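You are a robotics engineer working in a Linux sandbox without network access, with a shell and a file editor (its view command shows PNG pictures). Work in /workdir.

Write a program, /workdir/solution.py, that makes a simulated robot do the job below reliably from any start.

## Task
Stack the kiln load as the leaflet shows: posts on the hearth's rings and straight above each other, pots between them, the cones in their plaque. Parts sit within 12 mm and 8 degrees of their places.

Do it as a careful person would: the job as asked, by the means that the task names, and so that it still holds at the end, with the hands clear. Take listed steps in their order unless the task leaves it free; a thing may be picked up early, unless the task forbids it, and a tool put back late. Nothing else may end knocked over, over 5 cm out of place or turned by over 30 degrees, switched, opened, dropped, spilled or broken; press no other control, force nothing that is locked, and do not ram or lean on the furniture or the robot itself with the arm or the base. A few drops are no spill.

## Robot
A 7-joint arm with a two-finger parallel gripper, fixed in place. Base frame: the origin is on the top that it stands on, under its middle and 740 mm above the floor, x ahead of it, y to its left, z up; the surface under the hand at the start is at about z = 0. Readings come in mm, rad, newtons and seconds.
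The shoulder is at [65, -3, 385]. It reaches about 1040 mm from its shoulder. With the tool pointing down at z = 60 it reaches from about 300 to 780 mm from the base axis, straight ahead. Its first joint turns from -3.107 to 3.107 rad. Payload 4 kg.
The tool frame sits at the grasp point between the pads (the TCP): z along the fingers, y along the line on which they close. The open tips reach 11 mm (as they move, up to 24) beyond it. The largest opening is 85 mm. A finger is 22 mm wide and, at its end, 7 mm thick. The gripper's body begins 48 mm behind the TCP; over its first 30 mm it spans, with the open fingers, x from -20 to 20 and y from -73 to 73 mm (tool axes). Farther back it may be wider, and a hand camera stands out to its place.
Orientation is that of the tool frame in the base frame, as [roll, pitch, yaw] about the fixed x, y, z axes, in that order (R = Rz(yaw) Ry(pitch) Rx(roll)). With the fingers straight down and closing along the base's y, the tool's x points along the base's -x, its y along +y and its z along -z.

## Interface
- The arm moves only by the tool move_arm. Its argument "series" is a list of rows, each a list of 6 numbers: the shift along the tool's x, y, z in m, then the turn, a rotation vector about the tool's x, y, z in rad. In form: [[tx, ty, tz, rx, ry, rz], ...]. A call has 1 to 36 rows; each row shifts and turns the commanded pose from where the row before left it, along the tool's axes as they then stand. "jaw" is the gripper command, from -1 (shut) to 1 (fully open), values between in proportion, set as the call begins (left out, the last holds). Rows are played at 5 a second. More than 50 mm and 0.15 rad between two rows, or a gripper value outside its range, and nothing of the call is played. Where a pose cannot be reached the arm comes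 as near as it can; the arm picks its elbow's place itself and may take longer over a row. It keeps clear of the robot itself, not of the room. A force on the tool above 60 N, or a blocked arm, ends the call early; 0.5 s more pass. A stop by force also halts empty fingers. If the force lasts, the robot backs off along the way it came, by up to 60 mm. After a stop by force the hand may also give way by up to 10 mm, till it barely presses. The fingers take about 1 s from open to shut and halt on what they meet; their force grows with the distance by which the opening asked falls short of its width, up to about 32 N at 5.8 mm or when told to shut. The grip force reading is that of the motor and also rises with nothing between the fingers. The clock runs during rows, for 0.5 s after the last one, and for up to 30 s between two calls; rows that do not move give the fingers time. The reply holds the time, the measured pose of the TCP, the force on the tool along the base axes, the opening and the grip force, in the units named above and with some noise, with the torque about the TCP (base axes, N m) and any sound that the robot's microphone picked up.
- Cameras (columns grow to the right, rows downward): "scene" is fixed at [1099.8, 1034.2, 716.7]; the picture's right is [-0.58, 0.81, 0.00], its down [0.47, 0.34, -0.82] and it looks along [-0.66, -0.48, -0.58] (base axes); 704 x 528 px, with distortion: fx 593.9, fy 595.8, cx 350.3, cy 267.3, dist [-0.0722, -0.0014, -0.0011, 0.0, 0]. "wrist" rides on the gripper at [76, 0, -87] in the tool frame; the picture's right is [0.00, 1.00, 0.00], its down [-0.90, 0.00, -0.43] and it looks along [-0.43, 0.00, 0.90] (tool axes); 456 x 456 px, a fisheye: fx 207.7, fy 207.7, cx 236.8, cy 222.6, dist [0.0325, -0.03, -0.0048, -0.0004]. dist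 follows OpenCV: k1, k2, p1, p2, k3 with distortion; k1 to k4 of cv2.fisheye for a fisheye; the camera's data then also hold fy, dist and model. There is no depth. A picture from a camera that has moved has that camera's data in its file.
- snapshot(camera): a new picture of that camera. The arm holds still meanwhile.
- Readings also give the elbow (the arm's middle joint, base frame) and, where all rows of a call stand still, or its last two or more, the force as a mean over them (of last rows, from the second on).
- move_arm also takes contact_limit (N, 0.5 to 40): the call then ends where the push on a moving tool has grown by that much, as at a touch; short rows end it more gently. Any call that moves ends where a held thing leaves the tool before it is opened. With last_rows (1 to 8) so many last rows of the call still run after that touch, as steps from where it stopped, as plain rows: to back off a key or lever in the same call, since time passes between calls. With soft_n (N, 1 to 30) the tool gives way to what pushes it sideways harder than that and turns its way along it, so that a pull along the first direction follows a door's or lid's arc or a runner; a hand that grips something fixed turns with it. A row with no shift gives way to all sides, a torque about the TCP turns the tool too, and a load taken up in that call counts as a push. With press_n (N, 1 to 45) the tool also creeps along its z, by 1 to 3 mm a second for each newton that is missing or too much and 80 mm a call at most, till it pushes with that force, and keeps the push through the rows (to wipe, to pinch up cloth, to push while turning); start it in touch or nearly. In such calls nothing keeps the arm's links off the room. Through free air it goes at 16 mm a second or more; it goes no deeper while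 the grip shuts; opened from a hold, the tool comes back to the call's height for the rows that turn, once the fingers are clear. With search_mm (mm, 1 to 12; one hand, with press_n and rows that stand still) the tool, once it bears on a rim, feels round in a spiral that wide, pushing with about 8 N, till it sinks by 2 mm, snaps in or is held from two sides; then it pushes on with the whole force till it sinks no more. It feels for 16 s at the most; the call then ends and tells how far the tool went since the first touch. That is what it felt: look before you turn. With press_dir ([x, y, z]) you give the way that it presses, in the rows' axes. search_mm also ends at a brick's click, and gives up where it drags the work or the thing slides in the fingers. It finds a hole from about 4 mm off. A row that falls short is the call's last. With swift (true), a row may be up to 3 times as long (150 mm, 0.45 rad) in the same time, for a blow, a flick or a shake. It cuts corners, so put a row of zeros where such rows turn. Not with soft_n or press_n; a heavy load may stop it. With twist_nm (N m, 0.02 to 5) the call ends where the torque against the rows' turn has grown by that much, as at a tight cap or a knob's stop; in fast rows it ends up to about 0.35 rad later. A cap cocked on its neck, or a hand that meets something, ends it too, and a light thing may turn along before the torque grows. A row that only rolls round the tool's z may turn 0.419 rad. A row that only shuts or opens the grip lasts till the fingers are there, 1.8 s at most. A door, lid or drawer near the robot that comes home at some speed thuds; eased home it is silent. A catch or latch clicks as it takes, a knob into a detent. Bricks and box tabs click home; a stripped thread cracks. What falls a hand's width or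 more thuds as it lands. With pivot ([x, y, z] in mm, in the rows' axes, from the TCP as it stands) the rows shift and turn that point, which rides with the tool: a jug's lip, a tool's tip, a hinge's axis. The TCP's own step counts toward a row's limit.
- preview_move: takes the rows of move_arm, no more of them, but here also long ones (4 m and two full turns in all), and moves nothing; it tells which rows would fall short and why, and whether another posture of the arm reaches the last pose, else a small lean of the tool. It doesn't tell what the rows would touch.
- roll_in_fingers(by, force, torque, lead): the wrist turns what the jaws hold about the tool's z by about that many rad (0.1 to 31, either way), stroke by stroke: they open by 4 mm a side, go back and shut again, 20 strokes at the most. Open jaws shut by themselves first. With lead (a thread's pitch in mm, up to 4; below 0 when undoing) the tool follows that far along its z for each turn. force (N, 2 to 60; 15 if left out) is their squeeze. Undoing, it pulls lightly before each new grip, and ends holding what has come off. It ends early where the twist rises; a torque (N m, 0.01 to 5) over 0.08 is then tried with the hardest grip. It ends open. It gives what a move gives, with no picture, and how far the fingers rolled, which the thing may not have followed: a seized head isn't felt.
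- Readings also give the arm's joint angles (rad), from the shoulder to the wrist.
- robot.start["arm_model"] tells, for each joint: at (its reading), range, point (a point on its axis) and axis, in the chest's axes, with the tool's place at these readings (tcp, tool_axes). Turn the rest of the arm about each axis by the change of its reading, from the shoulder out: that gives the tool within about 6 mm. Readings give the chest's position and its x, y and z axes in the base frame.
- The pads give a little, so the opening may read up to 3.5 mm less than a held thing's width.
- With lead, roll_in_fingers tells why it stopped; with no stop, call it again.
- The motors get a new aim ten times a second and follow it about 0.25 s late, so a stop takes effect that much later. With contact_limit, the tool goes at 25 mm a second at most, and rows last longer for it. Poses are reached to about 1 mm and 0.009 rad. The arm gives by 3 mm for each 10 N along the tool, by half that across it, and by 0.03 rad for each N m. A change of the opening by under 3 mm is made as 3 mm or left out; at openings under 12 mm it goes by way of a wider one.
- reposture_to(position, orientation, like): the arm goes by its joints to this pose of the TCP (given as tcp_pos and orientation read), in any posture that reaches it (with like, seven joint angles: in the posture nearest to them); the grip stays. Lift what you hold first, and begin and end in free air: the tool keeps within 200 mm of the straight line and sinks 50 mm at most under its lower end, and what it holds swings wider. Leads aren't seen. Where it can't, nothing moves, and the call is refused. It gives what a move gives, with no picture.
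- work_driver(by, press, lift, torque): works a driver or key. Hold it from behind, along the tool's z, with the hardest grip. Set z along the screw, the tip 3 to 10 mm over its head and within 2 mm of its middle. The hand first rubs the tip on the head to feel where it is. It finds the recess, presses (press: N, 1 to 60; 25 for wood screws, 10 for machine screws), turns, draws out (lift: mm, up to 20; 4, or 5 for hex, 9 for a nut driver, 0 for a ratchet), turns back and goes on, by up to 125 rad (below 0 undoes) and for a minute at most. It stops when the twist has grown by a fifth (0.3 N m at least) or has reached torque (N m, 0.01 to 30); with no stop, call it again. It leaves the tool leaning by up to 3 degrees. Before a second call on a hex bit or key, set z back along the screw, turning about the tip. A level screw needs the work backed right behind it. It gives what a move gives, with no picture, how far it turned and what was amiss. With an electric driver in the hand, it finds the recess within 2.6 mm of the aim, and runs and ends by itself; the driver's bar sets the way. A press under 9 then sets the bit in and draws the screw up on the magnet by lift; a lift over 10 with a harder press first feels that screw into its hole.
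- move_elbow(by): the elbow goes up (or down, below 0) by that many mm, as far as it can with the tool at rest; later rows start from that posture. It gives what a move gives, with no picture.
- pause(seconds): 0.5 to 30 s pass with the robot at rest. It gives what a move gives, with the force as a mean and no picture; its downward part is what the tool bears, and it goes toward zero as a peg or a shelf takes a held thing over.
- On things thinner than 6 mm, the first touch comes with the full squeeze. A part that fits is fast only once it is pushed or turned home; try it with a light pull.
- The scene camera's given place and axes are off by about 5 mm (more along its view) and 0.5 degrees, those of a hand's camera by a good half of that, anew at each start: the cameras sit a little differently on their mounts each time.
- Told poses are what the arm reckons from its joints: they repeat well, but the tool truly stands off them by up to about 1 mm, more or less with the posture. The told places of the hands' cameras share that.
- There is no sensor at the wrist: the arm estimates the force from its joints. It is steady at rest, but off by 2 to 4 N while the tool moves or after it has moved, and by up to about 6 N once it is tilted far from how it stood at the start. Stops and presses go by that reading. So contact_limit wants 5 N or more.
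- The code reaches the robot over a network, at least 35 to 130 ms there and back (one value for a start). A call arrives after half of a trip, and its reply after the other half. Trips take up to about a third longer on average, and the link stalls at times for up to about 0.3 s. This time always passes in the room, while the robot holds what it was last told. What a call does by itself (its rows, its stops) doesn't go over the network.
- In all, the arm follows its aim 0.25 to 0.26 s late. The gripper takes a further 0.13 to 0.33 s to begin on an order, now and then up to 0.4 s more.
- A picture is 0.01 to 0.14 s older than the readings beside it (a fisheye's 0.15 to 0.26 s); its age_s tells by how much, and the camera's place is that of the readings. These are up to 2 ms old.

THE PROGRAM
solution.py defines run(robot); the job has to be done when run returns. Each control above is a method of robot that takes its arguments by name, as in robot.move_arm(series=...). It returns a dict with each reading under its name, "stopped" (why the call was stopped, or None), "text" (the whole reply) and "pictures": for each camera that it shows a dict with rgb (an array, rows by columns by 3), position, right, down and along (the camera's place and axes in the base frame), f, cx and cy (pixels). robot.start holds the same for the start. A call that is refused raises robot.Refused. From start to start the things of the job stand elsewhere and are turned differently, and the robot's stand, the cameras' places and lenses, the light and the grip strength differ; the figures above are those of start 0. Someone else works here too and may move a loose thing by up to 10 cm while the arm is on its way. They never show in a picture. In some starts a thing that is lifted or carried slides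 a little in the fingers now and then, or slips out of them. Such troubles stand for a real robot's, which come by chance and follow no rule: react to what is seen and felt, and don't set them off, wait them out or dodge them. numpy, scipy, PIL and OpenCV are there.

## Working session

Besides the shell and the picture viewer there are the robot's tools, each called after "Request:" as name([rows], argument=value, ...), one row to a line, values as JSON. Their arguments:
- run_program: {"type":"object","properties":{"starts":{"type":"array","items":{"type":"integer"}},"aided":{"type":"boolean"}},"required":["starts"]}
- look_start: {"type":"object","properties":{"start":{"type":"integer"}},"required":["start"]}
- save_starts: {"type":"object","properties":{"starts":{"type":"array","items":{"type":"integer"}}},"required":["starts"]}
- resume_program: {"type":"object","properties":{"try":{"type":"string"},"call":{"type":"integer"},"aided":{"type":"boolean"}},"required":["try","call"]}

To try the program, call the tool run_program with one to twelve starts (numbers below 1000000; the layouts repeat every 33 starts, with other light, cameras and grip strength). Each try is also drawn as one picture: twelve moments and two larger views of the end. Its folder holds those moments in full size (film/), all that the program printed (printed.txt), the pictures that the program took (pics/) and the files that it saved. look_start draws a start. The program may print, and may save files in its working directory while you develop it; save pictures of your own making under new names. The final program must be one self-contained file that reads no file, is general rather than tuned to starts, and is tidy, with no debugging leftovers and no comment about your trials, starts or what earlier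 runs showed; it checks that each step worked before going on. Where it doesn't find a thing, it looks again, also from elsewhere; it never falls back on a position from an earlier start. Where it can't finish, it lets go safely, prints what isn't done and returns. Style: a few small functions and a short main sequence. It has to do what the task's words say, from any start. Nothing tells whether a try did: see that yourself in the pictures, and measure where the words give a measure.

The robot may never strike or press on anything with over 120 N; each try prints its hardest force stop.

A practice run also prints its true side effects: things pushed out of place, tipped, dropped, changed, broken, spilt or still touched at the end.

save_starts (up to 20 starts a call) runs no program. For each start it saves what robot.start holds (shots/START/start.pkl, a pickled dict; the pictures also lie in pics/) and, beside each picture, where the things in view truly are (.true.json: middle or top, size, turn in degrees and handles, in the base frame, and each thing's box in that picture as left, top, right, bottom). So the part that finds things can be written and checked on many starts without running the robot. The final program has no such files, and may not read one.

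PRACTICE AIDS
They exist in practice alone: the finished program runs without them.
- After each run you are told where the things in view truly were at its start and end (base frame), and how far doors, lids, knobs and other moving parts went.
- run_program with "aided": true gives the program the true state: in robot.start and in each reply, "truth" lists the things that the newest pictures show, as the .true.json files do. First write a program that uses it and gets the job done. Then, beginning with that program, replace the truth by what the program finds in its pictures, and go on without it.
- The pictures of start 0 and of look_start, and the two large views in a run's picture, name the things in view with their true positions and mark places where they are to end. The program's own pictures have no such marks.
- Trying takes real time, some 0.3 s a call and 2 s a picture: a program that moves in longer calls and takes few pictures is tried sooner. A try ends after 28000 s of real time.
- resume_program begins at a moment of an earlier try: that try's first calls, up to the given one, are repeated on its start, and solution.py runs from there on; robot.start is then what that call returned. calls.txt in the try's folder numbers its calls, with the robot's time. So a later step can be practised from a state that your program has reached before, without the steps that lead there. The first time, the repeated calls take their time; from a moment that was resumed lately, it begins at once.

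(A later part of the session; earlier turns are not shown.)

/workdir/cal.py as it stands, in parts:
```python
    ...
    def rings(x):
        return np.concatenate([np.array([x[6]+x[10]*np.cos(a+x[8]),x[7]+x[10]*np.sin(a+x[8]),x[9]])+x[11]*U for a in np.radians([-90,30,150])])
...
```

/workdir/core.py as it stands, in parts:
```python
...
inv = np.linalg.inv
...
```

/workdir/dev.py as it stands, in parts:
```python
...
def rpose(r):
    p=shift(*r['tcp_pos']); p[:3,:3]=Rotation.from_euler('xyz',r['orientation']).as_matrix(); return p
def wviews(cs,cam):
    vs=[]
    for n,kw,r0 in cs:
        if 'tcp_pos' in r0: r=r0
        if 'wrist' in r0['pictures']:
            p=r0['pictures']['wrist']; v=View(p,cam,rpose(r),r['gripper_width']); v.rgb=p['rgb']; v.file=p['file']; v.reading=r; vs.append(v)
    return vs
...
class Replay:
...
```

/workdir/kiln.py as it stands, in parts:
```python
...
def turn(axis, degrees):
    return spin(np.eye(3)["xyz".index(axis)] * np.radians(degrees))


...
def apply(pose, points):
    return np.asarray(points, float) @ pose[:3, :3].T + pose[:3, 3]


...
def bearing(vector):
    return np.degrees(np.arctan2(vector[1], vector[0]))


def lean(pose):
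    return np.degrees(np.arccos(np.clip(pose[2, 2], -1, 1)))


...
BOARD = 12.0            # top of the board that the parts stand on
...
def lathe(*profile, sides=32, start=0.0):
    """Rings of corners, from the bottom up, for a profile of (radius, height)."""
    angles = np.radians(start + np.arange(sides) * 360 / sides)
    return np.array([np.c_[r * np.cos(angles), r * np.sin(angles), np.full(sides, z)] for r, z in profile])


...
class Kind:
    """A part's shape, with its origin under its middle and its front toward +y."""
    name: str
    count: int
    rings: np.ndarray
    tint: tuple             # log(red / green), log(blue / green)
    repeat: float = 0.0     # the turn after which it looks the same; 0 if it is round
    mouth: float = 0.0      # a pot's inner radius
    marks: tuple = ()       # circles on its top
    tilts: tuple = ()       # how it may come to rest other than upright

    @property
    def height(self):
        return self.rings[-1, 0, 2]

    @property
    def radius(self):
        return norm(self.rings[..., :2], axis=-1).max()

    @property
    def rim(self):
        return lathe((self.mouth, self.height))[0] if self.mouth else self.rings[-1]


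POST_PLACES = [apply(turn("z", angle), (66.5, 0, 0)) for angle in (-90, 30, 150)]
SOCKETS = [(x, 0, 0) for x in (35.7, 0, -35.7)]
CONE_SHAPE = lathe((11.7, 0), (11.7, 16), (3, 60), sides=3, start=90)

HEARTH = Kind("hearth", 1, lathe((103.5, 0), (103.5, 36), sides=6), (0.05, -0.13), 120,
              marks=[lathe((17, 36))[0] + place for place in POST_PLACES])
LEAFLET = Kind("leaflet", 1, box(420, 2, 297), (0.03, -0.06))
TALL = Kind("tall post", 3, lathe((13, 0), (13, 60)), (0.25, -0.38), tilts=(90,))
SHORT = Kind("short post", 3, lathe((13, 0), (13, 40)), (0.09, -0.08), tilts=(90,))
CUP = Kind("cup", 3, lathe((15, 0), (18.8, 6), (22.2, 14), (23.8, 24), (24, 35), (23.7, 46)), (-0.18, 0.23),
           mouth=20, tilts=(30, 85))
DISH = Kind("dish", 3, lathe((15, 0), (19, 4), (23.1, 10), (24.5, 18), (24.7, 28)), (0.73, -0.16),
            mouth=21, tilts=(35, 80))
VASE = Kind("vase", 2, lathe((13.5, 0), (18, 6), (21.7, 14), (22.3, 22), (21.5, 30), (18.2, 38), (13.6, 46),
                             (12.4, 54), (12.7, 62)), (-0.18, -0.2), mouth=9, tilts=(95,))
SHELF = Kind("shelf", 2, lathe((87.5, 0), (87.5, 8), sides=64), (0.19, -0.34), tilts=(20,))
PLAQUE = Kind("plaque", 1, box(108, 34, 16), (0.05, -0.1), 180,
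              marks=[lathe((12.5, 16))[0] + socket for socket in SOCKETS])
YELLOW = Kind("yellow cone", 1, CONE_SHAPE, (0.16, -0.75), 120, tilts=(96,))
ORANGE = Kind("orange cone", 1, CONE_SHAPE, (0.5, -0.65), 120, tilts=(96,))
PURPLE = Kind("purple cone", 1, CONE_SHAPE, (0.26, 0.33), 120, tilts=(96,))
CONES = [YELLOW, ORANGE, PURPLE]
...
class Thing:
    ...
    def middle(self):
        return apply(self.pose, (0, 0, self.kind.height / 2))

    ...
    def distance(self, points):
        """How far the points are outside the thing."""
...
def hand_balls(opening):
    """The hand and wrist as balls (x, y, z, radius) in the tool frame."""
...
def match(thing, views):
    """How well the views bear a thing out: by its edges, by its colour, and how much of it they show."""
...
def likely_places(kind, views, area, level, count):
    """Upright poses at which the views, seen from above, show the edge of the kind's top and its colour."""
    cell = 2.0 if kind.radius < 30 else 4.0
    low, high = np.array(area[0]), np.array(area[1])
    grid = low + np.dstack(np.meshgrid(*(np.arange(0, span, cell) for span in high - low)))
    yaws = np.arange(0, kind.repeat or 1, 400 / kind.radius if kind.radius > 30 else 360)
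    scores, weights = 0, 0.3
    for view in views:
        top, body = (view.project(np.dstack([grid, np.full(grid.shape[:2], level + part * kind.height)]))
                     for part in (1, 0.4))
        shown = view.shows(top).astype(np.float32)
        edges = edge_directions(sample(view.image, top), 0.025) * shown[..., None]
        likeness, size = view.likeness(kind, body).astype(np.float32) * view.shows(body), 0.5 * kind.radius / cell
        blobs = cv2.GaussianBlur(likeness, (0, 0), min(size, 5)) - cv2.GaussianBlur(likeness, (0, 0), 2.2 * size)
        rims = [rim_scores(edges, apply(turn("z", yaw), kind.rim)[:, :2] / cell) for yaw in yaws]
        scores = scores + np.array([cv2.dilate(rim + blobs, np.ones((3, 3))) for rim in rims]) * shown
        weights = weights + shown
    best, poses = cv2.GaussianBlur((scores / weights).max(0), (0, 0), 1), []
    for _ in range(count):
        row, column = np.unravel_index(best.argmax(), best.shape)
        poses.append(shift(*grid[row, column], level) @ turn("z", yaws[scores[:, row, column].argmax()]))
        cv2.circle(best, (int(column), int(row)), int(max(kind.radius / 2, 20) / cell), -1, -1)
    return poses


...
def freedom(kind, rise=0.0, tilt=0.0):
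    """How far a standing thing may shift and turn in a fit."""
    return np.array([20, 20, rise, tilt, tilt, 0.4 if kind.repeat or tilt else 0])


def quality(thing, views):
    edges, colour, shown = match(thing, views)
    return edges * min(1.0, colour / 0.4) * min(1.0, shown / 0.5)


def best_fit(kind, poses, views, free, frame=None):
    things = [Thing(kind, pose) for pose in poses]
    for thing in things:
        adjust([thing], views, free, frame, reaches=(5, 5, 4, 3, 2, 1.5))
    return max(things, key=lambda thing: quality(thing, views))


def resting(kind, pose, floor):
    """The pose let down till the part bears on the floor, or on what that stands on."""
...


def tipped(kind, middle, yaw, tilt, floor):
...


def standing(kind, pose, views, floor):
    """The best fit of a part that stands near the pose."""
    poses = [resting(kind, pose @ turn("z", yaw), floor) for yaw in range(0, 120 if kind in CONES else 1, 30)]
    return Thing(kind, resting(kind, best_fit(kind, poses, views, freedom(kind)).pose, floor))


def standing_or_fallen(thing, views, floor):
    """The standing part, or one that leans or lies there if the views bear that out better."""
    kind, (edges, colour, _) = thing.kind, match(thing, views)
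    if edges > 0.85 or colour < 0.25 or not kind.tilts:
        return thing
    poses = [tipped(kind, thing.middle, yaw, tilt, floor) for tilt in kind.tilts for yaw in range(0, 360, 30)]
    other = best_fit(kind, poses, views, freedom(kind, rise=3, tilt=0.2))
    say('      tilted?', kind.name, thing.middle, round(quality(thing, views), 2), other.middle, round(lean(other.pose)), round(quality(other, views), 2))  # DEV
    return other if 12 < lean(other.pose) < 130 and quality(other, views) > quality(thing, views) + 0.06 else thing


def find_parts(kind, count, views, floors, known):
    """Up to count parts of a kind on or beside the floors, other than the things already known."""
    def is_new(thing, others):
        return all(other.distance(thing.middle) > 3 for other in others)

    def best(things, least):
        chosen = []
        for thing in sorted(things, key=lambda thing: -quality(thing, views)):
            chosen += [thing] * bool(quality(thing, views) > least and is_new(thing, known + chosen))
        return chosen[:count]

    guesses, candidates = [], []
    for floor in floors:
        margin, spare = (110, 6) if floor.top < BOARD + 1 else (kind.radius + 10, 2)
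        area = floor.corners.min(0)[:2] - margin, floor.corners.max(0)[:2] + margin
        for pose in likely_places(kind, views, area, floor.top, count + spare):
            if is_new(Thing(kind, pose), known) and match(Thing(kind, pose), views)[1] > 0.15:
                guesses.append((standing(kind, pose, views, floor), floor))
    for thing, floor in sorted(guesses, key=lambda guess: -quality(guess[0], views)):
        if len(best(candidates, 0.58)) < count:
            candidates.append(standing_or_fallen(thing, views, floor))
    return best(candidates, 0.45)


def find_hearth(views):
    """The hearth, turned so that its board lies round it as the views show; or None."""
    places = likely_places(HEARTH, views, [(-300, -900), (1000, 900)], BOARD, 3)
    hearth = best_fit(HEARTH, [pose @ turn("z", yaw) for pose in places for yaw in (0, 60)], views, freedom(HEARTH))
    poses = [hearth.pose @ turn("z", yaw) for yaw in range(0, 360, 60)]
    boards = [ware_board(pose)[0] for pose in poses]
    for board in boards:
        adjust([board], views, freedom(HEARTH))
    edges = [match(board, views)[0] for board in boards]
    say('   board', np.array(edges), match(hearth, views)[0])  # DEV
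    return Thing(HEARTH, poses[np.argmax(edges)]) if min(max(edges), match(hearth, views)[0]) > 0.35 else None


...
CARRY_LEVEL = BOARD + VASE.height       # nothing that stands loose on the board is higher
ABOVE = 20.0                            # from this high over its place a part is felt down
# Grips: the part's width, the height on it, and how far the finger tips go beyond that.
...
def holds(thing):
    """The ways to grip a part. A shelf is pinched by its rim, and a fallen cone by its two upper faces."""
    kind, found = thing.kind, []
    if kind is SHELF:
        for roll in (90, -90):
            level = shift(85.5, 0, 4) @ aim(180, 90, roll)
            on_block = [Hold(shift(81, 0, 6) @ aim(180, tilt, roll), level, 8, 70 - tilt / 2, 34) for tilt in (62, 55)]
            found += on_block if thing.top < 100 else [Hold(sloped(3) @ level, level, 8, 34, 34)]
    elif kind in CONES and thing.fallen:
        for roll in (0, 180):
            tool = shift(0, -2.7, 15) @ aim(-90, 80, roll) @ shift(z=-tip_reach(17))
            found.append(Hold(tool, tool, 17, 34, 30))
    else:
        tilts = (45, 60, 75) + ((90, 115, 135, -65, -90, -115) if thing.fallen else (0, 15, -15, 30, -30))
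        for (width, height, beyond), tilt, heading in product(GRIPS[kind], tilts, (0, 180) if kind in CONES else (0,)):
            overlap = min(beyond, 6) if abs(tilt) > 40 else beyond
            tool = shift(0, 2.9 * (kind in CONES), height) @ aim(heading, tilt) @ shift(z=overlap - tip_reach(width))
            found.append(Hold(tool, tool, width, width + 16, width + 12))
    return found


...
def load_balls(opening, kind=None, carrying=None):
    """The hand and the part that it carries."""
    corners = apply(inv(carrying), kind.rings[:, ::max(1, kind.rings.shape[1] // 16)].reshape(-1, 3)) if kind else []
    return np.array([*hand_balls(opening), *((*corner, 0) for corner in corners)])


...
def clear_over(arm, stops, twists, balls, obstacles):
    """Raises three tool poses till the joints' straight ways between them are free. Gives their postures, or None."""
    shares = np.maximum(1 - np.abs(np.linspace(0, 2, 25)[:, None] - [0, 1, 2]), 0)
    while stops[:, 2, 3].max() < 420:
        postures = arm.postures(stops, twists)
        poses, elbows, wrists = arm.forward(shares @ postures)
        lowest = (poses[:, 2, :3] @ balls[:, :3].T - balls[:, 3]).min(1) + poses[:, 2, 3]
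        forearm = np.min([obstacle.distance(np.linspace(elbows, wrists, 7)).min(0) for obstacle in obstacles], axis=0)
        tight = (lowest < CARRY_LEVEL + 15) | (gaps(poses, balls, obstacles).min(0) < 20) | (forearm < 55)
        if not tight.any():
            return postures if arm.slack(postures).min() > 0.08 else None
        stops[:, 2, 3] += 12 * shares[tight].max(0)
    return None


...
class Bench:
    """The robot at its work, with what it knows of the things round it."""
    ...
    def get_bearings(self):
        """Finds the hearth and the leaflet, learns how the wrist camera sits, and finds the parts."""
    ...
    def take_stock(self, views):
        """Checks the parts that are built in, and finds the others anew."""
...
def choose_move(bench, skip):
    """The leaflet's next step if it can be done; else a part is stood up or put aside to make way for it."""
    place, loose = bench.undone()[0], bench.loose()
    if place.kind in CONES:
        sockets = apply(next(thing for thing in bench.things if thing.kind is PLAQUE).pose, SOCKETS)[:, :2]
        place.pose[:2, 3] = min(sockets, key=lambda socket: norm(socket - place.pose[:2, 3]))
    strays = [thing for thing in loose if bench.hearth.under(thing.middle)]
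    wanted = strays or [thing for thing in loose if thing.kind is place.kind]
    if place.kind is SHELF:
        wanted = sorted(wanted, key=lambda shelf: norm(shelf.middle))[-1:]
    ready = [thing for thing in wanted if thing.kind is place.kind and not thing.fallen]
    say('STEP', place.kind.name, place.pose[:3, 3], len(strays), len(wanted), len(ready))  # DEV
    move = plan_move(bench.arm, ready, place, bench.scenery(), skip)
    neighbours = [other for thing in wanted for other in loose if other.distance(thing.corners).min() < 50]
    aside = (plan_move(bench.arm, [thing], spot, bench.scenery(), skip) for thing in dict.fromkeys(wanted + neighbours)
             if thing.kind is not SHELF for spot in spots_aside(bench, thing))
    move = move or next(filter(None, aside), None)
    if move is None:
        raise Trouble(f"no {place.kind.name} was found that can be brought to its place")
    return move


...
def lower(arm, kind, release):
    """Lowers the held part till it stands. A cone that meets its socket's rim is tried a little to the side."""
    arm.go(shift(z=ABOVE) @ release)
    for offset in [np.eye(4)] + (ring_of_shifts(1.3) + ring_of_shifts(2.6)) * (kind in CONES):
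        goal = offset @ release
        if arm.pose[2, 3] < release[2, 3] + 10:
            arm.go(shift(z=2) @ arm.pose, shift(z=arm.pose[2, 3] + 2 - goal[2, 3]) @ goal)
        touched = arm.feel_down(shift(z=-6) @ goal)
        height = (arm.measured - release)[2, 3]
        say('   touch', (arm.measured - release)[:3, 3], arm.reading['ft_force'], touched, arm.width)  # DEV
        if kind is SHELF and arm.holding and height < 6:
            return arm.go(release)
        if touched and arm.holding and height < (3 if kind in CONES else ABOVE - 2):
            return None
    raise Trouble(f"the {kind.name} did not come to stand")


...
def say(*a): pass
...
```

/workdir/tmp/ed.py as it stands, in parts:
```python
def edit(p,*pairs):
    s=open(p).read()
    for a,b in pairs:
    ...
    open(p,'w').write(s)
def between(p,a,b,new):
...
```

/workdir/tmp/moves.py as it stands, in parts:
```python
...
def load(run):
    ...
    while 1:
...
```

```bash
cd /workdir && cat > tmp/trace.py <<'E'
import sys
sys.path.insert(0,'tmp')
from moves import load
from dev import *
np.set_printoptions(precision=1)
cs=load(sys.argv[1]); name=sys.argv[4]
for i in range(int(sys.argv[2]),int(sys.argv[3])):
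    n,k,r=cs[i]
    if 'tcp_pos' not in r: print(i,n); continue
    P=rpose(r); ts=[t for t in r.get('truth',[]) if name in t['name']]; t=min(ts,key=lambda t:norm(np.array(t['centre'])-P[:3,3]),default=None)
    print(i,n[:4],len(k.get('series',[])),r['clock'],P[:3,3],'z',(P[:3,2]*100).round(),'w',r['gripper_width'],'F',r['ft_force'],t and (t['centre'],t['tilt']),(r['stopped'] or '')[:50],np.array(r['joint angles']) if len(sys.argv)>5 else '')
E
python tmp/trace.py 017_start9 200 218 shelf j
```

```text
200 move 1 375.5 [784.8 302.6  63.2] z [ 18.  87. -45.] w 21.3 F [-0.5, -0.9, 5.2] ([800.0, 380.0, 56.0], 1)  [ 0.   1.5 -0.1  0.7 -1.3  1.1  0.5]
201 move 7 377.5 [783.4 303.6 118.2] z [ 18.  87. -46.] w 8.0 F [0.2, 2.7, 0.7] ([799.0, 376.0, 79.0], 27)  [ 0.   1.4 -0.1  0.8 -1.3  1.1  0.5]
202 move 6 379.9 [783.3 301.7 262.2] z [ 18.  86. -47.] w 8.0 F [0.3, 0.6, -2.4] ([799.0, 373.0, 221.0], 29)  [ 0.   1.2 -0.   0.9 -1.2  1.1  0.3]
203 repo 0 382.9 [635.5 375.1 276.6] z [-15.  53. -83.] w 8.0 F [0.5, -1.2, -5.7] ([624.0, 420.0, 206.0], 66)  [ 0.3  1.  -0.   0.8 -0.6  1.3  0.8]
204 repo 0 385.5 [575.2 353.7 347.4] z [   0.    1. -100.] w 8.0 F [0.6, -0.2, -4.7] ([575.0, 355.0, 263.0], 91)  [ 0.6  0.8 -0.   0.8  0.   1.5  1.3]
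205 repo 0 387.8 [474.3 305.6 254.6] z [ 16. -57. -80.] w 8.0 F [0.1, -1.7, -1.9] ([487.0, 257.0, 187.0], 67)  [ 0.9  0.9 -0.   1.2  0.5  1.5  1.5]
206 repo 0 389.9 [435.2 308.  261.9] z [ 67. -64. -37.] w 8.0 F [-0.5, -1.8, -1.8] ([491.0, 253.0, 230.0], 36)  [ 1.2  1.  -0.   1.5  1.   1.5  1.6]
207 repo 0 392.1 [365.6 406.1 273.9] z [100.  -6.  -7.] w 8.0 F [-2.2, -2.0, -0.3] ([449.0, 400.0, 269.0], 4)  [ 1.6  1.  -0.   1.9  1.5  1.5  1.8]
208 move 6 393.9 [365.8 406.  142.3] z [100.  -6.  -7.] w 8.0 F [0.0, -1.2, 0.8] ([450.0, 400.0, 137.0], 4)  [1.6 1.3 0.  1.7 1.5 1.5 1.6]
209 move 20 398.5 [366.3 406.5 118.2] z [100.  -6.  -5.] w 8.0 F [-1.8, -0.1, 4.6] ([450.0, 400.0, 115.0], 3)  [1.6 1.4 0.  1.7 1.5 1.5 1.6]
210 move 3 399.7 [365.7 406.2 123.4] z [100.  -6.  -7.] w 8.0 F [-2.2, -0.9, 1.3] ([449.0, 400.0, 118.0], 5)  [1.6 1.4 0.  1.7 1.5 1.5 1.6]
211 move 1 401.0 [366.1 406.3 123.7] z [100.  -6.  -7.] w 33.6 F [-1.4, -1.1, 4.0] ([448.0, 400.0, 112.0], 0)  [1.6 1.4 0.  1.7 1.5 1.5 1.6]
212 move 9 403.4 [326.6 408.4 171.3] z [100.  -6.  -7.] w 34.0 F [-0.7, -0.7, 2.7] ([430.0, 390.0, 132.0], 19)  [ 1.6  1.3 -0.   1.8  1.4  1.6  1.6]
213 repo 0 405.3 [370.5 376.6 199.4] z [ 81. -54. -25.] w 33.6 F [-1.2, -1.5, 3.9] ([595.0, 402.0, 53.0], 25)  [ 1.4  1.2 -0.   1.4  1.1  1.6  1.5]
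214 repo 0 407.2 [388.9 395.1 221.4] z [ 43. -66. -62.] w 33.6 F [0.0, -1.5, 2.6] ([618.0, 411.0, 47.0], 21)  [ 1.2  1.1 -0.   1.1  0.7  1.6  1.4]
215 repo 0 409.8 [451.  381.8 272.5] z [  -0.    0. -100.] w 33.6 F [-1.0, -2.0, -1.8] ([618.0, 411.0, 47.0], 21)  [ 0.8  0.7 -0.   1.3  0.   1.1  0.8]
216 move 3 411.8 [451.1 381.9 272.5] z [  -0.    0. -100.] w 85.1 F [-1.1, -2.0, -1.9] ([618.0, 411.0, 47.0], 21)  [ 0.8  0.7 -0.   1.3  0.   1.1  0.8]
217 snapshot
```

```bash
cd /workdir && ls runs/017_start9/film; python - <<'E'
import sys
sys.path.insert(0,'tmp')
from moves import load
import numpy as np
np.set_printoptions(precision=4,suppress=True)
cs=load('017_start9')
for i in (211,212,213):
    print(np.array(cs[i][1].get('series',[]))); print(cs[i][2]['text'][:700].replace('\n','; ')); print([(t['name'][-8:],t['centre'],t['tilt']) for t in cs[i][2]['truth'] if t['centre'][2]>45])
E
```

```text
00_0s.png
01_27s.png
02_75s.png
03_114s.png
04_145s.png
05_182s.png
06_233s.png
07_289s.png
08_364s.png
09_502s.png
10_618s.png
11_787s.png
[[0. 0. 0. 0. 0. 0.]]
clock: 401.0; tcp_pos: [366.1, 406.3, 123.7]; orientation: [-1.637, 0.004, -1.627]; ft_force: [-1.4, -1.1, 4.0]; mean force: [-1.73, -1.24, 2.76]; moment: [0.09, 0.65, 0.29]; gripper_width: 33.6; grip_force: 0.0; joint angles: [1.576, 1.395, 0.003, 1.717, 1.508, 1.503, 1.597]; elbow: [62.9, 413.9, 459.2]; joints allow a turn about the tool's z of: [4.712, -1.396]; chest position: [-0.1, 0.0, 384.7]; chest axes: [[1.0, 0.0, 0.0], [0.0, 1.0, 0.0], [0.0, 0.0, 1.0]]
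[('iln post', [450.0, 333.0, 78.0], 0), ('sake cup', [496.0, 374.0, 71.0], 0), ('iln post', [509.0, 433.0, 78.0], 0), ('sake cup', [405.0, 375.0, 71.0], 0), ('iln post', [393.0, 434.0, 78.0], 0), ('sake cup', [451.0, 453.0, 71.0], 0), ('ln shelf', [448.0, 400.0, 112.0], 0), ('ln shelf', [100.0, 380.0, 56.0], 0)]
[[ 0.      0.     -0.0133 -0.      0.      0.    ]
 [ 0.      0.     -0.0133 -0.      0.      0.    ]
 [ 0.      0.     -0.0133 -0.      0.      0.    ]
 [ 0.      0.      0.     -0.      0.      0.    ]
 [ 0.     -0.015  -0.001  -0.      0.      0.    ]
 [ 0.     -0.015  -0.001  -0.      0.      0.    ]
 [ 0.     -0.015  -0.001  -0.      0.      0.    ]
 [ 0.      0.      0.      0.      0.      0.    ]
 [ 0.      0.      0.      0.      0.      0.    ]]
clock: 403.4; tcp_pos: [326.6, 408.4, 171.3]; orientation: [-1.639, 0.003, -1.627]; ft_force: [-0.7, -0.7, 2.7]; mean force: [-0.86, -0.81, 2.95]; moment: [0.06, 0.7, 0.09]; gripper_width: 34.0; grip_force: 0.2; joint angles: [1.635, 1.281, -0.044, 1.782, 1.438, 1.553, 1.639]; elbow: [38.9, 403.1, 505.2]; joints allow a turn about the tool's z of: [4.538, -1.396]; chest position: [-0.1, 0.0, 384.7]; chest axes: [[1.0, 0.0, 0.0], [0.0, 1.0, 0.0], [0.0, 0.0, 1.0]]
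[('iln post', [450.0, 333.0, 78.0], 0), ('sake cup', [496.0, 374.0, 71.0], 0), ('iln post', [509.0, 426.0, 80.0], 14), ('sake cup', [405.0, 375.0, 71.0], 0), ('iln post', [393.0, 434.0, 78.0], 0), ('sake cup', [451.0, 453.0, 71.0], 0), ('ln shelf', [430.0, 390.0, 132.0], 19), ('ln shelf', [100.0, 380.0, 56.0], 0)]
[]
clock: 405.3; tcp_pos: [370.5, 376.6, 199.4]; orientation: [-1.857, 0.471, -2.291]; ft_force: [-1.2, -1.5, 3.9]; moment: [0.28, 0.47, 0.19]; gripper_width: 33.6; grip_force: 0.0; joint angles: [1.438, 1.173, -0.031, 1.44, 1.058, 1.595, 1.538]; elbow: [117.0, 383.9, 548.1]; chest position: [-0.1, 0.0, 384.7]; chest axes: [[1.0, 0.0, 0.0], [0.0, 1.0, 0.0], [0.0, 0.0, 1.0]]
[('iln post', [450.0, 334.0, 78.0], 2), ('sake cup', [490.0, 368.0, 76.0], 27), ('iln post', [535.0, 402.0, 61.0], 90), ('sake cup', [405.0, 375.0, 71.0], 0), ('iln post', [393.0, 434.0, 78.0], 0), ('sake cup', [451.0, 453.0, 71.0], 0), ('ln shelf', [595.0, 402.0, 53.0], 25), ('ln shelf', [100.0, 380.0, 56.0], 0)]
```

```bash
cd /workdir && F='picture|options|tilted'; echo == 5; sed -n '/^DROP/,$p' runs/017_start5/log.txt | grep -vE "$F|found (dish|vase|shelf|plaque|.* cone|short)" | head -12 | cut -c1-130; echo == 7; grep -B8 -A22 "did not come" runs/017_start7/log.txt | grep -vE "$F|found (cup|dish|vase|shelf|plaque|.* cone|short)" | cut -c1-130; echo == 11; sed -n '/^DROP/,$p' runs/017_start11/log.txt | grep -E "TROUBLE|DROP|from|found tall|found dish" | head -30| cut -c1-130; grep -B7 "has moved" runs/017_start11/log.txt | cut -c1-130; echo == 3; sed -n '/^DROP 3 (.yellow/,$p' runs/017_start3/log.txt | grep -E "TROUBLE|yellow|from|grip|lifted" | grep -vE "tilted|STEP" | head -30| cut -c1-130
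```

```text
== 5
DROP 5 ('cup', 'carried') {'by': (22, 10, 0)}
TROUBLE the cup is not held as it should be 108
   refit cup [0.06 0.6  0.  ] 0.0 [0.91 0.92 3.  ] [449.37 455.31  48.  ]
   refit tall post [-0.07  0.38  0.  ] 0.0 [0.81 0.91 3.  ] [391.44 436.24  48.  ]
   refit tall post [-1.33  1.15  0.  ] 0.0 [0.67 0.84 3.  ] [506.38 436.81  48.  ]
   refit tall post [-0.65  1.07  0.  ] 0.0 [0.71 0.94 4.  ] [449.32 337.59  48.  ]
   found cup [662.32 490.63  35.  ] 0 0.94
   found cup [463.53 407.38  70.61] 79 0.8
STEP cup [404.11 375.79  48.  ] 1 1 0
TROUBLE no cup was found that can be brought to its place 125
   refit cup [0.32 0.06 0.  ] 0.0 [0.92 0.91 3.  ] [449.7  455.38  48.  ]
   refit tall post [0.03 0.24 0.  ] 0.0 [0.8  0.91 3.  ] [391.47 436.48  48.  ]
== 7
   from tall post [598.18 474.62  12.  ] to [392.63 434.11  48.  ] tilt 15 15 width 26
   refit tall post [ 0.49 -0.19  0.  ] 0.0 [0.9  0.71 1.  ] [598.67 474.43  12.  ]
   refit tall post [0.01 0.12 0.  ] 0.0 [0.86 0.94 1.  ] [598.68 474.55  12.  ]
   grip 25.9 26.9 [-0.1, 1.6, 1.7] [-0.13 -0.44  0.61]
   lifted 25.9 [-0.13, 0.6, 3.8]
   touch [ 0.65  0.99 25.48] [0.0, 0.3, 2.8] True 25.9
TROUBLE the tall post did not come to stand 67
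   refit tall post [-0.47  0.18  0.  ] 0.0 [0.76 0.73 3.  ] [508.21 434.49  48.  ]
   refit tall post [-0.22  0.67  0.  ] 0.0 [0.73 0.85 4.  ] [451.   334.85  48.  ]
== 11
DROP 11 ('tall post', 'carried') {'down': 15, 'tilt': 40}
TROUBLE the tall post is not held as it should be 53
   found dish [235.76 408.15  26.  ] 0 0.94
   found dish [221.39 307.37  26.  ] 0 0.9
   found dish [187.71 609.94  26.  ] 0 0.89
   found tall post [596.06 475.9   42.  ] 0 0.86
   found dish [235.6  408.21  26.  ] 0 0.95
   found dish [187.52 610.01  26.  ] 0 0.91
   found dish [221.22 307.19  26.  ] 0 0.91
   found tall post [596.1  476.01  42.  ] 0 0.85
   found tall post [499.8  428.85  57.7 ] 86 0.61
   from tall post [511.22 456.52  55.84] to [568.18 331.58  12.  ] tilt 26 60 width 26
   from tall post [567.41 331.77  12.  ] to [505.7  434.79  48.  ] tilt 0 0 width 26
   from tall post [596.1  476.01  12.  ] to [390.52 434.71  48.  ] tilt 15 15 width 26
   from cup [662.1 297.5  12. ] to [448.1  454.03  48.  ] tilt 0 0 width 48
   from cup [661.69 408.2   12.  ] to [402.65 375.2   48.  ] tilt 15 15 width 48
   from cup [661.16 490.18  12.  ] to [493.64 375.26  48.  ] tilt 15 15 width 48
   from shelf [797.6  381.57  52.  ] to [448.13 401.5  108.  ] tilt 62 86 width 8
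   from short post [300.3  475.77  12.  ] to [448.17 335.   116.  ] tilt 0 0 width 26
   from short post [300.34 400.91  12.  ] to [505.7  434.79 116.  ] tilt 0 0 width 26
   from short post [300.41 326.14  12.  ] to [390.52 434.71 116.  ] tilt 15 15 width 26
   from dish [235.6  408.21  12.  ] to [448.1  454.03 116.  ] tilt 0 0 width 49
DROP 11 ('dish', 'lifted') {'tilt': 65}
TROUBLE the arm fell short 295
   found dish [220.51 415.73  26.  ] 0 0.95
   found dish [187.81 610.06  26.  ] 0 0.89
   found dish [221.58 307.73  26.  ] 0 0.87
   from short post [532.65 432.42 116.  ] to [608.18 331.6   12.  ] tilt 0 0 width 26
   from shelf [483.   398.07 108.  ] to [448.13 401.5  108.  ] tilt 87 86 width 8
TROUBLE a short post has moved 361
   picture 345 t 687.0
   grip 8.2 24.6 [0.1, -0.5, 5.1] [0.22 0.93 0.02]
   lifted 8.2 [0.8, -1.22, -0.46]
   touch [ 0.31  0.36 -4.44] [1.0, -0.9, 4.5] False 8.2
   picture 361 t 717.1
   refit shelf [ 0.21 -0.04  0.  ] 0.0 [0.82 0.94 1.  ] [448.34 401.46 108.  ]
   refit short post [-2.26 -0.01  0.  ] 0.0 [0.03 0.06 1.  ] [421.48 427.78 116.  ]
TROUBLE a short post has moved 361
== 3
DROP 3 ('yellow cone', 'lifted') {'tilt': 30}
TROUBLE the yellow cone is not held as it should be 417
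   found yellow cone [-49.36 500.66  15.43] 101 0.58
   from yellow cone [-27.08 519.91  21.21] to [  0.69 395.06  52.  ] tilt 21 80 width 17
   refit yellow cone [ 5.44 11.05 -0.57] 8.0 [0.86 0.96 2.  ] [-21.65 530.95  20.63]
   refit yellow cone [-1.34 -0.15  0.81] 2.8 [0.86 0.95 1.  ] [-22.98 530.8   21.44]
   grip 5.6 37.4 [0.2, -4.1, 7.3] [-0.48  0.17 -4.5 ]
TROUBLE the fingers missed the yellow cone 450
   found yellow cone [-48.1  500.04  16.4 ] 105 0.53
   from purple cone [ 20.33 539.44  12.  ] to [150.77 489.93  12.  ] tilt 0 0 width 17.5
   grip 17.2 39.0 [-1.2, 2.7, -0.4] [ 0.59 -0.2  -0.1 ]
   lifted 17.2 [-1.92, 0.52, -2.16]
TROUBLE no yellow cone was found that can be brought to its place 486
   found yellow cone [-35.35 505.91  16.3 ] 97 0.55
TROUBLE no yellow cone was found that can be brought to its place 503
   found yellow cone [329.89 465.   168.28] 99 0.47
TROUBLE no yellow cone was found that can be brought to its place 520
   found yellow cone [-33.08 504.62  17.97] 94 0.46
   from yellow cone [-24.05 533.17  19.86] to [  0.69 395.06  52.  ] tilt 15 80 width 17
   refit yellow cone [ 0.67 -0.31  1.57] 5.4 [0.31 0.58 2.  ] [-23.38 532.85  21.43]
   refit yellow cone [ 0.88  1.13 -0.64] 4.5 [0.31 0.59 1.  ] [-22.49 533.98  20.79]
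   grip 7.2 38.8 [-2.2, -0.2, 5.4] [-0.36  0.45 -3.65]
TROUBLE the fingers missed the yellow cone 551
   found yellow cone [-21.9 507.6  17.1] 95 0.47
TROUBLE no yellow cone was found that can be brought to its place 568
```

```bash
cd /workdir && echo == 7; python tmp/trace.py 017_start7 61 72 tall; echo == 11; python tmp/trace.py 017_start11 288 300 dish;  python tmp/trace.py 017_start11 198 206 shelf; echo == 3; python tmp/trace.py 017_start3 446 451 cone; grep -A3 "from shelf" runs/017_start11/log.txt | head -3;  grep -E "refit shelf|touch.*False" runs/017_start11/log.txt | cut -c1-100
```

```text
== 7
61 move 1 125.4 [597.  473.5  64.7] z [ 18.  18. -97.] w 25.9 F [-0.1, 1.6, 1.7] ([599.0, 475.0, 42.0], 0)  
62 move 5 127.0 [597.1 473.3  90.7] z [ 18.  18. -97.] w 25.9 F [-0.3, 0.3, 4.5] ([598.0, 475.0, 42.0], 0)  
63 move 4 128.4 [597.4 473.  159. ] z [ 18.  18. -97.] w 25.9 F [-0.6, 0.2, 0.2] ([598.0, 474.0, 110.0], 0)  
64 repo 0 130.3 [494.3 452.6 190.1] z [ 15.  21. -97.] w 25.9 F [1.2, 1.7, 0.5] ([495.0, 454.0, 141.0], 1)  
65 repo 0 131.9 [391.6 432.5 165.8] z [ 13.  22. -97.] w 25.9 F [1.1, 0.8, 1.2] ([392.0, 434.0, 117.0], 0)  
66 move 4 133.3 [392.6 433.7 126.8] z [ 13.  23. -97.] w 25.9 F [-0.9, -1.5, 11.7] ([393.0, 434.0, 78.0], 2)  
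67 move 20 134.8 [392.3 433.4 126.8] z [ 13.  23. -96.] w 25.9 F [0.0, 0.3, 2.8] ([393.0, 434.0, 78.0], 2) stopped in row 4: the force on the tool changed by 
68 move 4 136.2 [391.5 432.9 167.8] z [ 13.  23. -97.] w 25.9 F [1.0, 0.4, 0.8] ([392.0, 433.0, 119.0], 2)  
69 repo 0 137.9 [495.  453.2 191.7] z [ 15.  22. -96.] w 25.9 F [-0.3, 1.4, -0.4] ([495.0, 454.0, 144.0], 2)  
70 repo 0 139.9 [597.  473.1 159.2] z [ 19.  19. -96.] w 25.9 F [-0.2, 0.2, 2.8] ([598.0, 474.0, 111.0], 2)  
71 move 36 147.7 [596.6 472.7 107. ] z [ 19.  19. -96.] w 25.9 F [0.7, -0.7, 1.6] ([597.0, 473.0, 59.0], 2)  
== 11
288 move 3 568.0 [235.6 408.5 127.2] z [   0.    0. -100.] w 65.6 F [-0.3, 0.2, 0.1] ([237.0, 407.0, 26.0], 0)  
289 move 5 569.6 [235.4 408.2  81.9] z [   0.    0. -100.] w 65.6 F [0.1, 0.5, 0.3] ([237.0, 407.0, 26.0], 0)  
290 snapshot
291 move 12 572.9 [235.7 408.3  41.9] z [   0.    0. -100.] w 65.6 F [-0.6, 0.6, 2.0] ([237.0, 407.0, 26.0], 0)  
292 move 1 574.8 [235.6 408.1  42. ] z [   0.    0. -100.] w 47.9 F [-0.5, 0.5, 2.2] ([237.0, 407.0, 26.0], 0)  
293 move 5 576.4 [235.3 408.2  67.1] z [   0.    0. -100.] w 47.9 F [-0.3, 1.2, 0.1] ([237.0, 408.0, 51.0], 0)  
294 move 3 577.7 [235.3 408.2  67.1] z [   0.    0. -100.] w 47.9 F [-0.4, 1.3, 0.1] ([237.0, 408.0, 51.0], 0)  
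295 move 21 582.5 [235.3 412.   78.6] z [-84.  25. -48.] w 47.9 F [-10.2, 0.2, 11.4] ([223.0, 416.0, 70.0], 62)  
296 move 4 584.0 [240.1 408.9 139.1] z [-87.  24. -42.] w 47.9 F [-2.3, 2.7, -4.5] ([227.0, 412.0, 131.0], 65)  
297 move 36 591.5 [242.  408.4  91.7] z [-87.  24. -43.] w 47.9 F [-2.2, 2.6, -0.1] ([229.0, 412.0, 83.0], 64) stopped in row 34: the force on the tool changed b 
298 move 1 592.8 [242.2 408.6  91.7] z [-87.  23. -43.] w 64.9 F [-3.1, 4.3, -2.2] ([222.0, 414.0, 26.0], 0)  
299 move 8 595.0 [277.2 398.9 153.1] z [-87.  23. -42.] w 64.9 F [-4.3, 4.3, -4.4] ([222.0, 414.0, 26.0], 0)  
198 move 4 406.6 [491.9 374.3 109. ] z [ 18.  18. -97.] w 45.9 F [-1.1, 0.6, 1.0] ([800.0, 380.0, 56.0], 0)  
199 move 20 410.6 [492.2 374.3  90.1] z [ 18.  18. -97.] w 45.9 F [0.1, 0.7, 2.4] ([800.0, 380.0, 56.0], 0) stopped in row 17: the force on the tool changed b 
200 move 1 411.9 [492.2 374.3  90. ] z [ 18.  18. -97.] w 60.5 F [0.1, 0.7, 1.9] ([800.0, 380.0, 56.0], 0)  
201 move 9 414.3 [484.8 366.9 173.3] z [ 18.  18. -97.] w 60.5 F [-0.1, 0.7, 0.8] ([800.0, 380.0, 56.0], 0)  
202 snapshot
203 repo 0 418.0 [626.1 318.5 156.9] z [ -4.  47. -88.] w 60.5 F [-3.0, 1.4, -0.3] ([800.0, 380.0, 56.0], 0)  
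204 repo 0 419.9 [685.1 311.1 147.5] z [  3.  71. -71.] w 60.5 F [-2.6, 1.9, 0.2] ([800.0, 380.0, 56.0], 0)  
205 repo 0 421.8 [767.4 269.3 154. ] z [ 23.  85. -47.] w 60.5 F [-2.6, 2.1, 0.4] ([800.0, 380.0, 56.0], 0)  
== 3
446 move 5 789.2 [-45.7 507.5  77. ] z [ 22.  19. -96.] w 34.0 F [1.4, -0.1, -0.4] None  
447 snapshot
448 move 15 792.9 [-38.3 516.   41. ] z [ 22.  15. -97.] w 34.0 F [0.0, -1.8, 0.2] None  
449 move 1 794.5 [-38.8 516.2  45.2] z [ 22.  15. -97.] w 5.6 F [0.2, -4.1, 7.3] None  
450 move 1 796.3 [-38.5 516.   45. ] z [ 22.  15. -97.] w 34.0 F [-0.3, 0.6, 0.0] None  
   from shelf [797.6  381.57  52.  ] to [448.13 401.5  108.  ] tilt 62 86 width 8
   picture 207 t 423.2
   refit shelf [ 0.19 -0.3   0.  ] 0.0 [0.88 0.92 0.91] [797.79 381.27  52.  ]
   refit shelf [ 0.19 -0.3   0.  ] 0.0 [0.88 0.92 0.91] [797.79 381.27  52.  ]
   touch [-0.2   0.01 -4.34] [0.7, -0.4, 5.4] False 8.2
   refit shelf [-3.07 -2.08  0.  ] 0.0 [0.91 0.8  1.  ] [445.06 399.42 108.  ]
   refit shelf [ 0.49 -0.86  0.  ] 0.0 [0.14 0.84 3.31] [445.55 398.56 108.  ]
   touch [ 0.31  0.36 -4.44] [1.0, -0.9, 4.5] False 8.2
   refit shelf [ 0.21 -0.04  0.  ] 0.0 [0.82 0.94 1.  ] [448.34 401.46 108.  ]
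   refit shelf [-0.17  0.18  0.  ] 0.0 [0.81 0.88 3.34] [448.17 401.64 108.  ]
   refit shelf [-0.85 -0.52  0.  ] 0.0 [0.82 0.95 0.89] [ 98.24 380.31  52.  ]
   touch [ 0.3   0.51 -4.44] [0.6, -1.5, 5.8] False 8.2
   refit shelf [ 2.04 -0.4   0.  ] 0.0 [0.88 0.95 1.  ] [450.17 401.1  156.  ]
   refit shelf [-0.75  0.93  0.  ] 0.0 [0.59 0.41 0.97] [449.42 402.02 156.  ]
```

```bash
cd /workdir
python - <<'E'
from ed import *
J='src/f_job.py'; P='src/e_plan.py'; S='src/c_see.py'; B='src/b_parts.py'
edit(P,('8, 70 - tilt / 2, 34)','8, 70 - tilt / 2, 42)'),('level, 8, 34, 34)','level, 8, 36, 42)'),
('ABOVE = 20.0                            # from this high over its place a part is felt down','ABOVE = 30.0                            # a part is felt down from this high, as it may have slid in the fingers'),
('''    """The hand and the part that it carries."""
    corners = apply(inv(carrying), kind.rings[:, ::max(1, kind.rings.shape[1] // 16)].reshape(-1, 3)) if kind else []
    return np.array([*hand_balls(opening), *((*corner, 0) for corner in corners)])''',
'''    """The hand and the part that it carries, with room for that to slide."""
    corners = apply(inv(carrying), kind.rings[:, ::max(1, kind.rings.shape[1] // 16)].reshape(-1, 3)) if kind else []
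    return np.array([*hand_balls(opening), *((*corner, 0 if kind is SHELF else 10) for corner in corners)])'''),
('lowest < CARRY_LEVEL + 15','lowest < CARRY_LEVEL + 12'))
edit(J,('height < (3 if kind in CONES else ABOVE - 2)','(height < 3 or kind not in CONES)'),
('''    neighbours = [other for thing in wanted for other in loose if other.distance(thing.corners).min() < 50]''',
'''    neighbours = [other for thing in wanted for other in (bench.things if strays else loose)
                  if other.distance(thing.corners).min() < 50 and other.top > thing.corners[:, 2].min() + 5]'''))
edit(B,('''    tilts: tuple = ()       # how it may come to rest other than upright
''','''    leans: float = 0.0      # its tilt when it rests on an edge
    lies: float = 0.0       # its tilt when it has fallen over
'''),('(0.25, -0.38), tilts=(90,)','(0.25, -0.38), lies=90'),('(0.09, -0.08), tilts=(90,)','(0.09, -0.08), lies=90'),
('tilts=(30, 85)','leans=30, lies=85'),('tilts=(35, 80)','leans=35, lies=80'),('tilts=(95,)','lies=95'),('tilts=(20,)','leans=20'),
('(0.16, -0.75), 120, tilts=(96,)','(0.16, -0.75), 120, lies=96'),('(0.5, -0.65), 120, tilts=(96,)','(0.5, -0.65), 120, lies=96'),('(0.26, 0.33), 120, tilts=(96,)','(0.26, 0.33), 120, lies=96'),
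('''        return lathe((self.mouth, self.height))[0] if self.mouth else self.rings[-1]
''','''        return lathe((self.mouth, self.height))[0] if self.mouth else self.rings[-1]

    def fallen(self):
        """A block that looks from above as the part does when it lies with its top toward -y."""
        side = np.c_[self.rings[..., 0].max(1), self.height / 2 - self.rings[:, 0, 2], np.zeros(len(self.rings))]
        edge = np.r_[side, side[::-1] * [-1, 1, 1]]
        return Kind(self.name, self.count, np.array([edge, edge + [0, 0, -self.rings[..., 1].min()]]), self.tint, 360)
'''))
edit(S,('''    cell = 2.0 if kind.radius < 30 else 4.0''','''    cell = 2.0 if kind.radius < 40 else 4.0'''),
('400 / kind.radius if kind.radius > 30 else 360)','min(400 / kind.radius, 120) if kind in CONES else 400 / kind.radius)'.replace('min(400 / kind.radius, 120) if kind in CONES else ','')))
between(S,'def standing(kind','def find_hearth','''def standing(kind, pose, views, floor):
    """The best fit of a part that stands near the pose, or that leans there if the views bear that out better."""
    poses = [resting(kind, pose @ turn("z", yaw), floor) for yaw in range(0, 120 if kind in CONES else 1, 30)]
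    thing = Thing(kind, resting(kind, best_fit(kind, poses, views, freedom(kind)).pose, floor))
    if not kind.leans or not 0.15 < quality(thing, views) < 0.85:
        return thing
    poses = [tipped(kind, thing.middle, yaw, kind.leans, floor) for yaw in range(0, 360, 30)]
    other = best_fit(kind, poses, views, freedom(kind, rise=3, tilt=0.2))
    return other if lean(other.pose) > 12 and quality(other, views) > quality(thing, views) + 0.06 else thing


def lying(kind, pose, views, floor):
    """The best fit of a part that lies about along the pose's y."""
    poses = [tipped(kind, pose[:3, 3], bearing(pose[:3, 0]) + yaw, kind.lies, floor) for yaw in (0, -15, 15, 180)]
    return best_fit(kind, poses, views, freedom(kind, rise=2, tilt=0.2))


def find_parts(kind, count, views, floors, known):
    """Up to count parts of a kind on or beside the floors, other than the things already known."""
    def is_new(thing, others):
        return all(other.distance(thing.middle) > 3 for other in others)

    def best(things, least):
        chosen = []
        for thing in sorted(things, key=lambda thing: -quality(thing, views)):
            chosen += [thing] * bool(quality(thing, views) > least and is_new(thing, known + chosen))
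        return chosen[:count]

    seen, least = [], 0.42 if kind in CONES else 0.52
    for (shape, fit), floor in product([(kind, standing)] + [(kind.fallen(), lying)] * bool(kind.lies), floors):
        if len(best(seen, least + 0.2)) == count:
            break
        margin, spare = (110, 6) if floor.top < BOARD + 1 else (kind.radius + 10, 2)
        area = floor.corners.min(0)[:2] - margin, floor.corners.max(0)[:2] + margin
        for pose in likely_places(shape, views, area, floor.top, count + spare):
            guess = Thing(shape, pose)
            if is_new(guess, known) and match(guess, views)[1] > 0.15 and len(best(seen, least + 0.2)) < count:
                seen.append(fit(kind, pose, views, floor))
                say('      guess', kind.name, fit.__name__, seen[-1].middle, round(lean(seen[-1].pose)), round(quality(seen[-1], views), 2)) if quality(seen[-1], views) > 0.35 else 0  # DEV
    return best(seen, least)


''')
E
./build.sh; cat > tmp/restock.py <<'E'
# take stock offline from the survey that follows the k-th TROUBLE of a run; compare with truth
import sys,re
from dev import *
import kiln
np.set_printoptions(precision=0)
for arg in sys.argv[1:]:
    run,k=arg.split(':'); r=Replay(run); b=Bench(r); kiln.say=lambda *a:0
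    vs=wviews(r.cs,b.camera); b.survey=lambda l: vs[1:5]; b.account_for_all=lambda v:0; b.get_bearings()
    log=open(f'runs/{run}/log.txt').read(); call=int(re.findall(r'^TROUBLE.* (\d+)$',log,re.M)[int(k)])
    snaps=[i for i,c in enumerate(r.cs) if 'wrist' in c[2]['pictures']]; j=next(j for j,i in enumerate(snaps) if i>call); V=vs[j:j+4]
    truth={(t['name'],tuple(t['centre'])):t for i in range(call,snaps[j+3]+1) for t in r.cs[i][2].get('truth',[])}
    pre=log[:[m.start() for m in re.finditer(r'^TROUBLE',log,re.M)][int(k)]]; n=len(re.findall(r'^   from',pre,re.M))-1-int(k)
    b.things=[Thing(p.kind,p.pose) for p in b.load[:n]]
    out=[]; kiln.say=lambda *a: out.append(a); t0=time.time(); b.take_stock(V)
    print(arg,len(b.things),f'{time.time()-t0:.0f}s','odd:',[(t.kind.name,t.middle.round(),round(lean(t.pose)),round(float(quality(t,V)),2)) for t in b.things if not t.upright],'truth:',[(k[0],k[1],t['tilt']) for k,t in truth.items() if t['tilt']>12 and 'leaf' not in k[0]][-2:])
    print('    phantoms',[(a[1],a[2],a[3].round(),float(a[5])) for a in out if a[0]=='      guess' and not any(t.kind.name==a[1] and norm(t.middle-a[3])<15 for t in b.things)], 'weakest',sorted((float(a[4]),a[1]) for a in out if a[0]=='   found')[:4])
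E
export OMP_NUM_THREADS=1; (timeout 560 python tmp/restock.py 017_start0:0 017_start9:0 017_start5:0 > tmp/o1 2>&1 & timeout 560 python tmp/restock.py 017_start11:0 017_start7:1 017_start3:2 > tmp/o2 2>&1; wait); cat tmp/o1 tmp/o2 | sed 's/array//g'
```

```text
017_start0:0 20 15s odd: [('tall post', ([590., 317.,  26.]), 91, 0.74)] truth: [('tall kiln post', (591.0, 317.0, 25.0), 90)]
    phantoms [] weakest [(0.64, 'yellow cone'), (0.71, 'orange cone'), (0.74, 'tall post'), (0.77, 'purple cone')]
017_start9:0 20 34s odd: [('cup', ([666., 327.,  35.]), 83, 0.92)] truth: [('sake cup', (664.0, 325.0, 34.0), 78)]
    phantoms [('shelf', 'standing', ([864., 365.,  16.]), 0.36), ('cup', 'standing', ([648., 488.,  35.]), 0.38), ('orange cone', 'lying', ([456., 498.,  55.]), 0.48), ('orange cone', 'lying', ([430., 497.,  51.]), 0.49), ('orange cone', 'lying', ([467., 499.,  53.]), 0.49), ('orange cone', 'lying', ([157., 457.,  57.]), 0.38), ('orange cone', 'lying', ([175., 441.,  56.]), 0.48), ('orange cone', 'lying', ([720., 430.,  57.]), 0.47), ('orange cone', 'lying', ([732., 443.,  56.]), 0.49), ('orange cone', 'lying', ([713., 417.,  55.]), 0.53)] weakest [(0.61, 'orange cone'), (0.61, 'yellow cone'), (0.62, 'purple cone'), (0.82, 'short post')]
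017_start5:0 20 28s odd: [('cup', ([464., 408.,  72.]), 80, 0.78), ('dish', ([167., 278.,  22.]), 38, 0.83)] truth: [('sake cup', (464.0, 406.0, 70.0), 78), ('sauce dish', (167.0, 273.0, 20.0), 36)]
    phantoms [('yellow cone', 'lying', ([719., 432.,  56.]), 0.35), ('yellow cone', 'lying', ([706., 398.,  56.]), 0.37), ('orange cone', 'lying', ([454., 498.,  54.]), 0.46), ('orange cone', 'lying', ([434., 498.,  51.]), 0.44), ('orange cone', 'lying', ([154., 459.,  58.]), 0.38), ('orange cone', 'lying', ([719., 432.,  56.]), 0.51), ('orange cone', 'lying', ([709., 410.,  53.]), 0.49), ('orange cone', 'lying', ([730., 445.,  55.]), 0.42)] weakest [(0.6, 'yellow cone'), (0.61, 'orange cone'), (0.67, 'purple cone'), (0.78, 'cup')]
017_start11:0 20 25s odd: [('tall post', ([503., 428.,  60.]), 93, 0.76)] truth: [('tall kiln post', (504.0, 427.0, 61.0), 90)]
    phantoms [('yellow cone', 'lying', ([ 56., 298.,  65.]), 0.36), ('yellow cone', 'lying', ([717., 437.,  61.]), 0.37), ('yellow cone', 'lying', ([709., 417.,  63.]), 0.39), ('tall post', 'lying', ([244., 628.,  18.]), 0.51), ('tall post', 'lying', ([112., 627.,  24.]), 0.48), ('tall post', 'lying', ([ 90., 627.,  24.]), 0.5), ('tall post', 'lying', ([ 62., 627.,  25.]), 0.48), ('tall post', 'lying', ([267., 627.,  25.]), 0.48), ('tall post', 'lying', ([ 45., 628.,  25.]), 0.44), ('tall post', 'lying', ([232., 629.,  14.]), 0.37), ('tall post', 'lying', ([286., 628.,  25.]), 0.41)] weakest [(0.59, 'yellow cone'), (0.64, 'orange cone'), (0.64, 'purple cone'), (0.76, 'tall post')]
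017_start7:1 20 21s odd: [('orange cone', ([948., 313.,   6.]), 106, 0.58)] truth: []
    phantoms [('orange cone', 'standing', ([176., 540.,  42.]), 0.57), ('orange cone', 'lying', ([108., 423.,  55.]), 0.46), ('orange cone', 'lying', ([755., 385.,  53.]), 0.57)] weakest [(0.54, 'purple cone'), (0.58, 'orange cone'), (0.66, 'yellow cone'), (0.83, 'plaque')]
017_start3:2 20 11s odd: [('yellow cone', ([667., 386.,  58.]), 93, 0.46)] truth: []
    phantoms [('yellow cone', 'lying', ([368., 469., 181.]), 0.41), ('yellow cone', 'lying', ([348., 467., 178.]), 0.41)] weakest [(0.46, 'yellow cone'), (0.64, 'orange cone'), (0.68, 'purple cone')]
```

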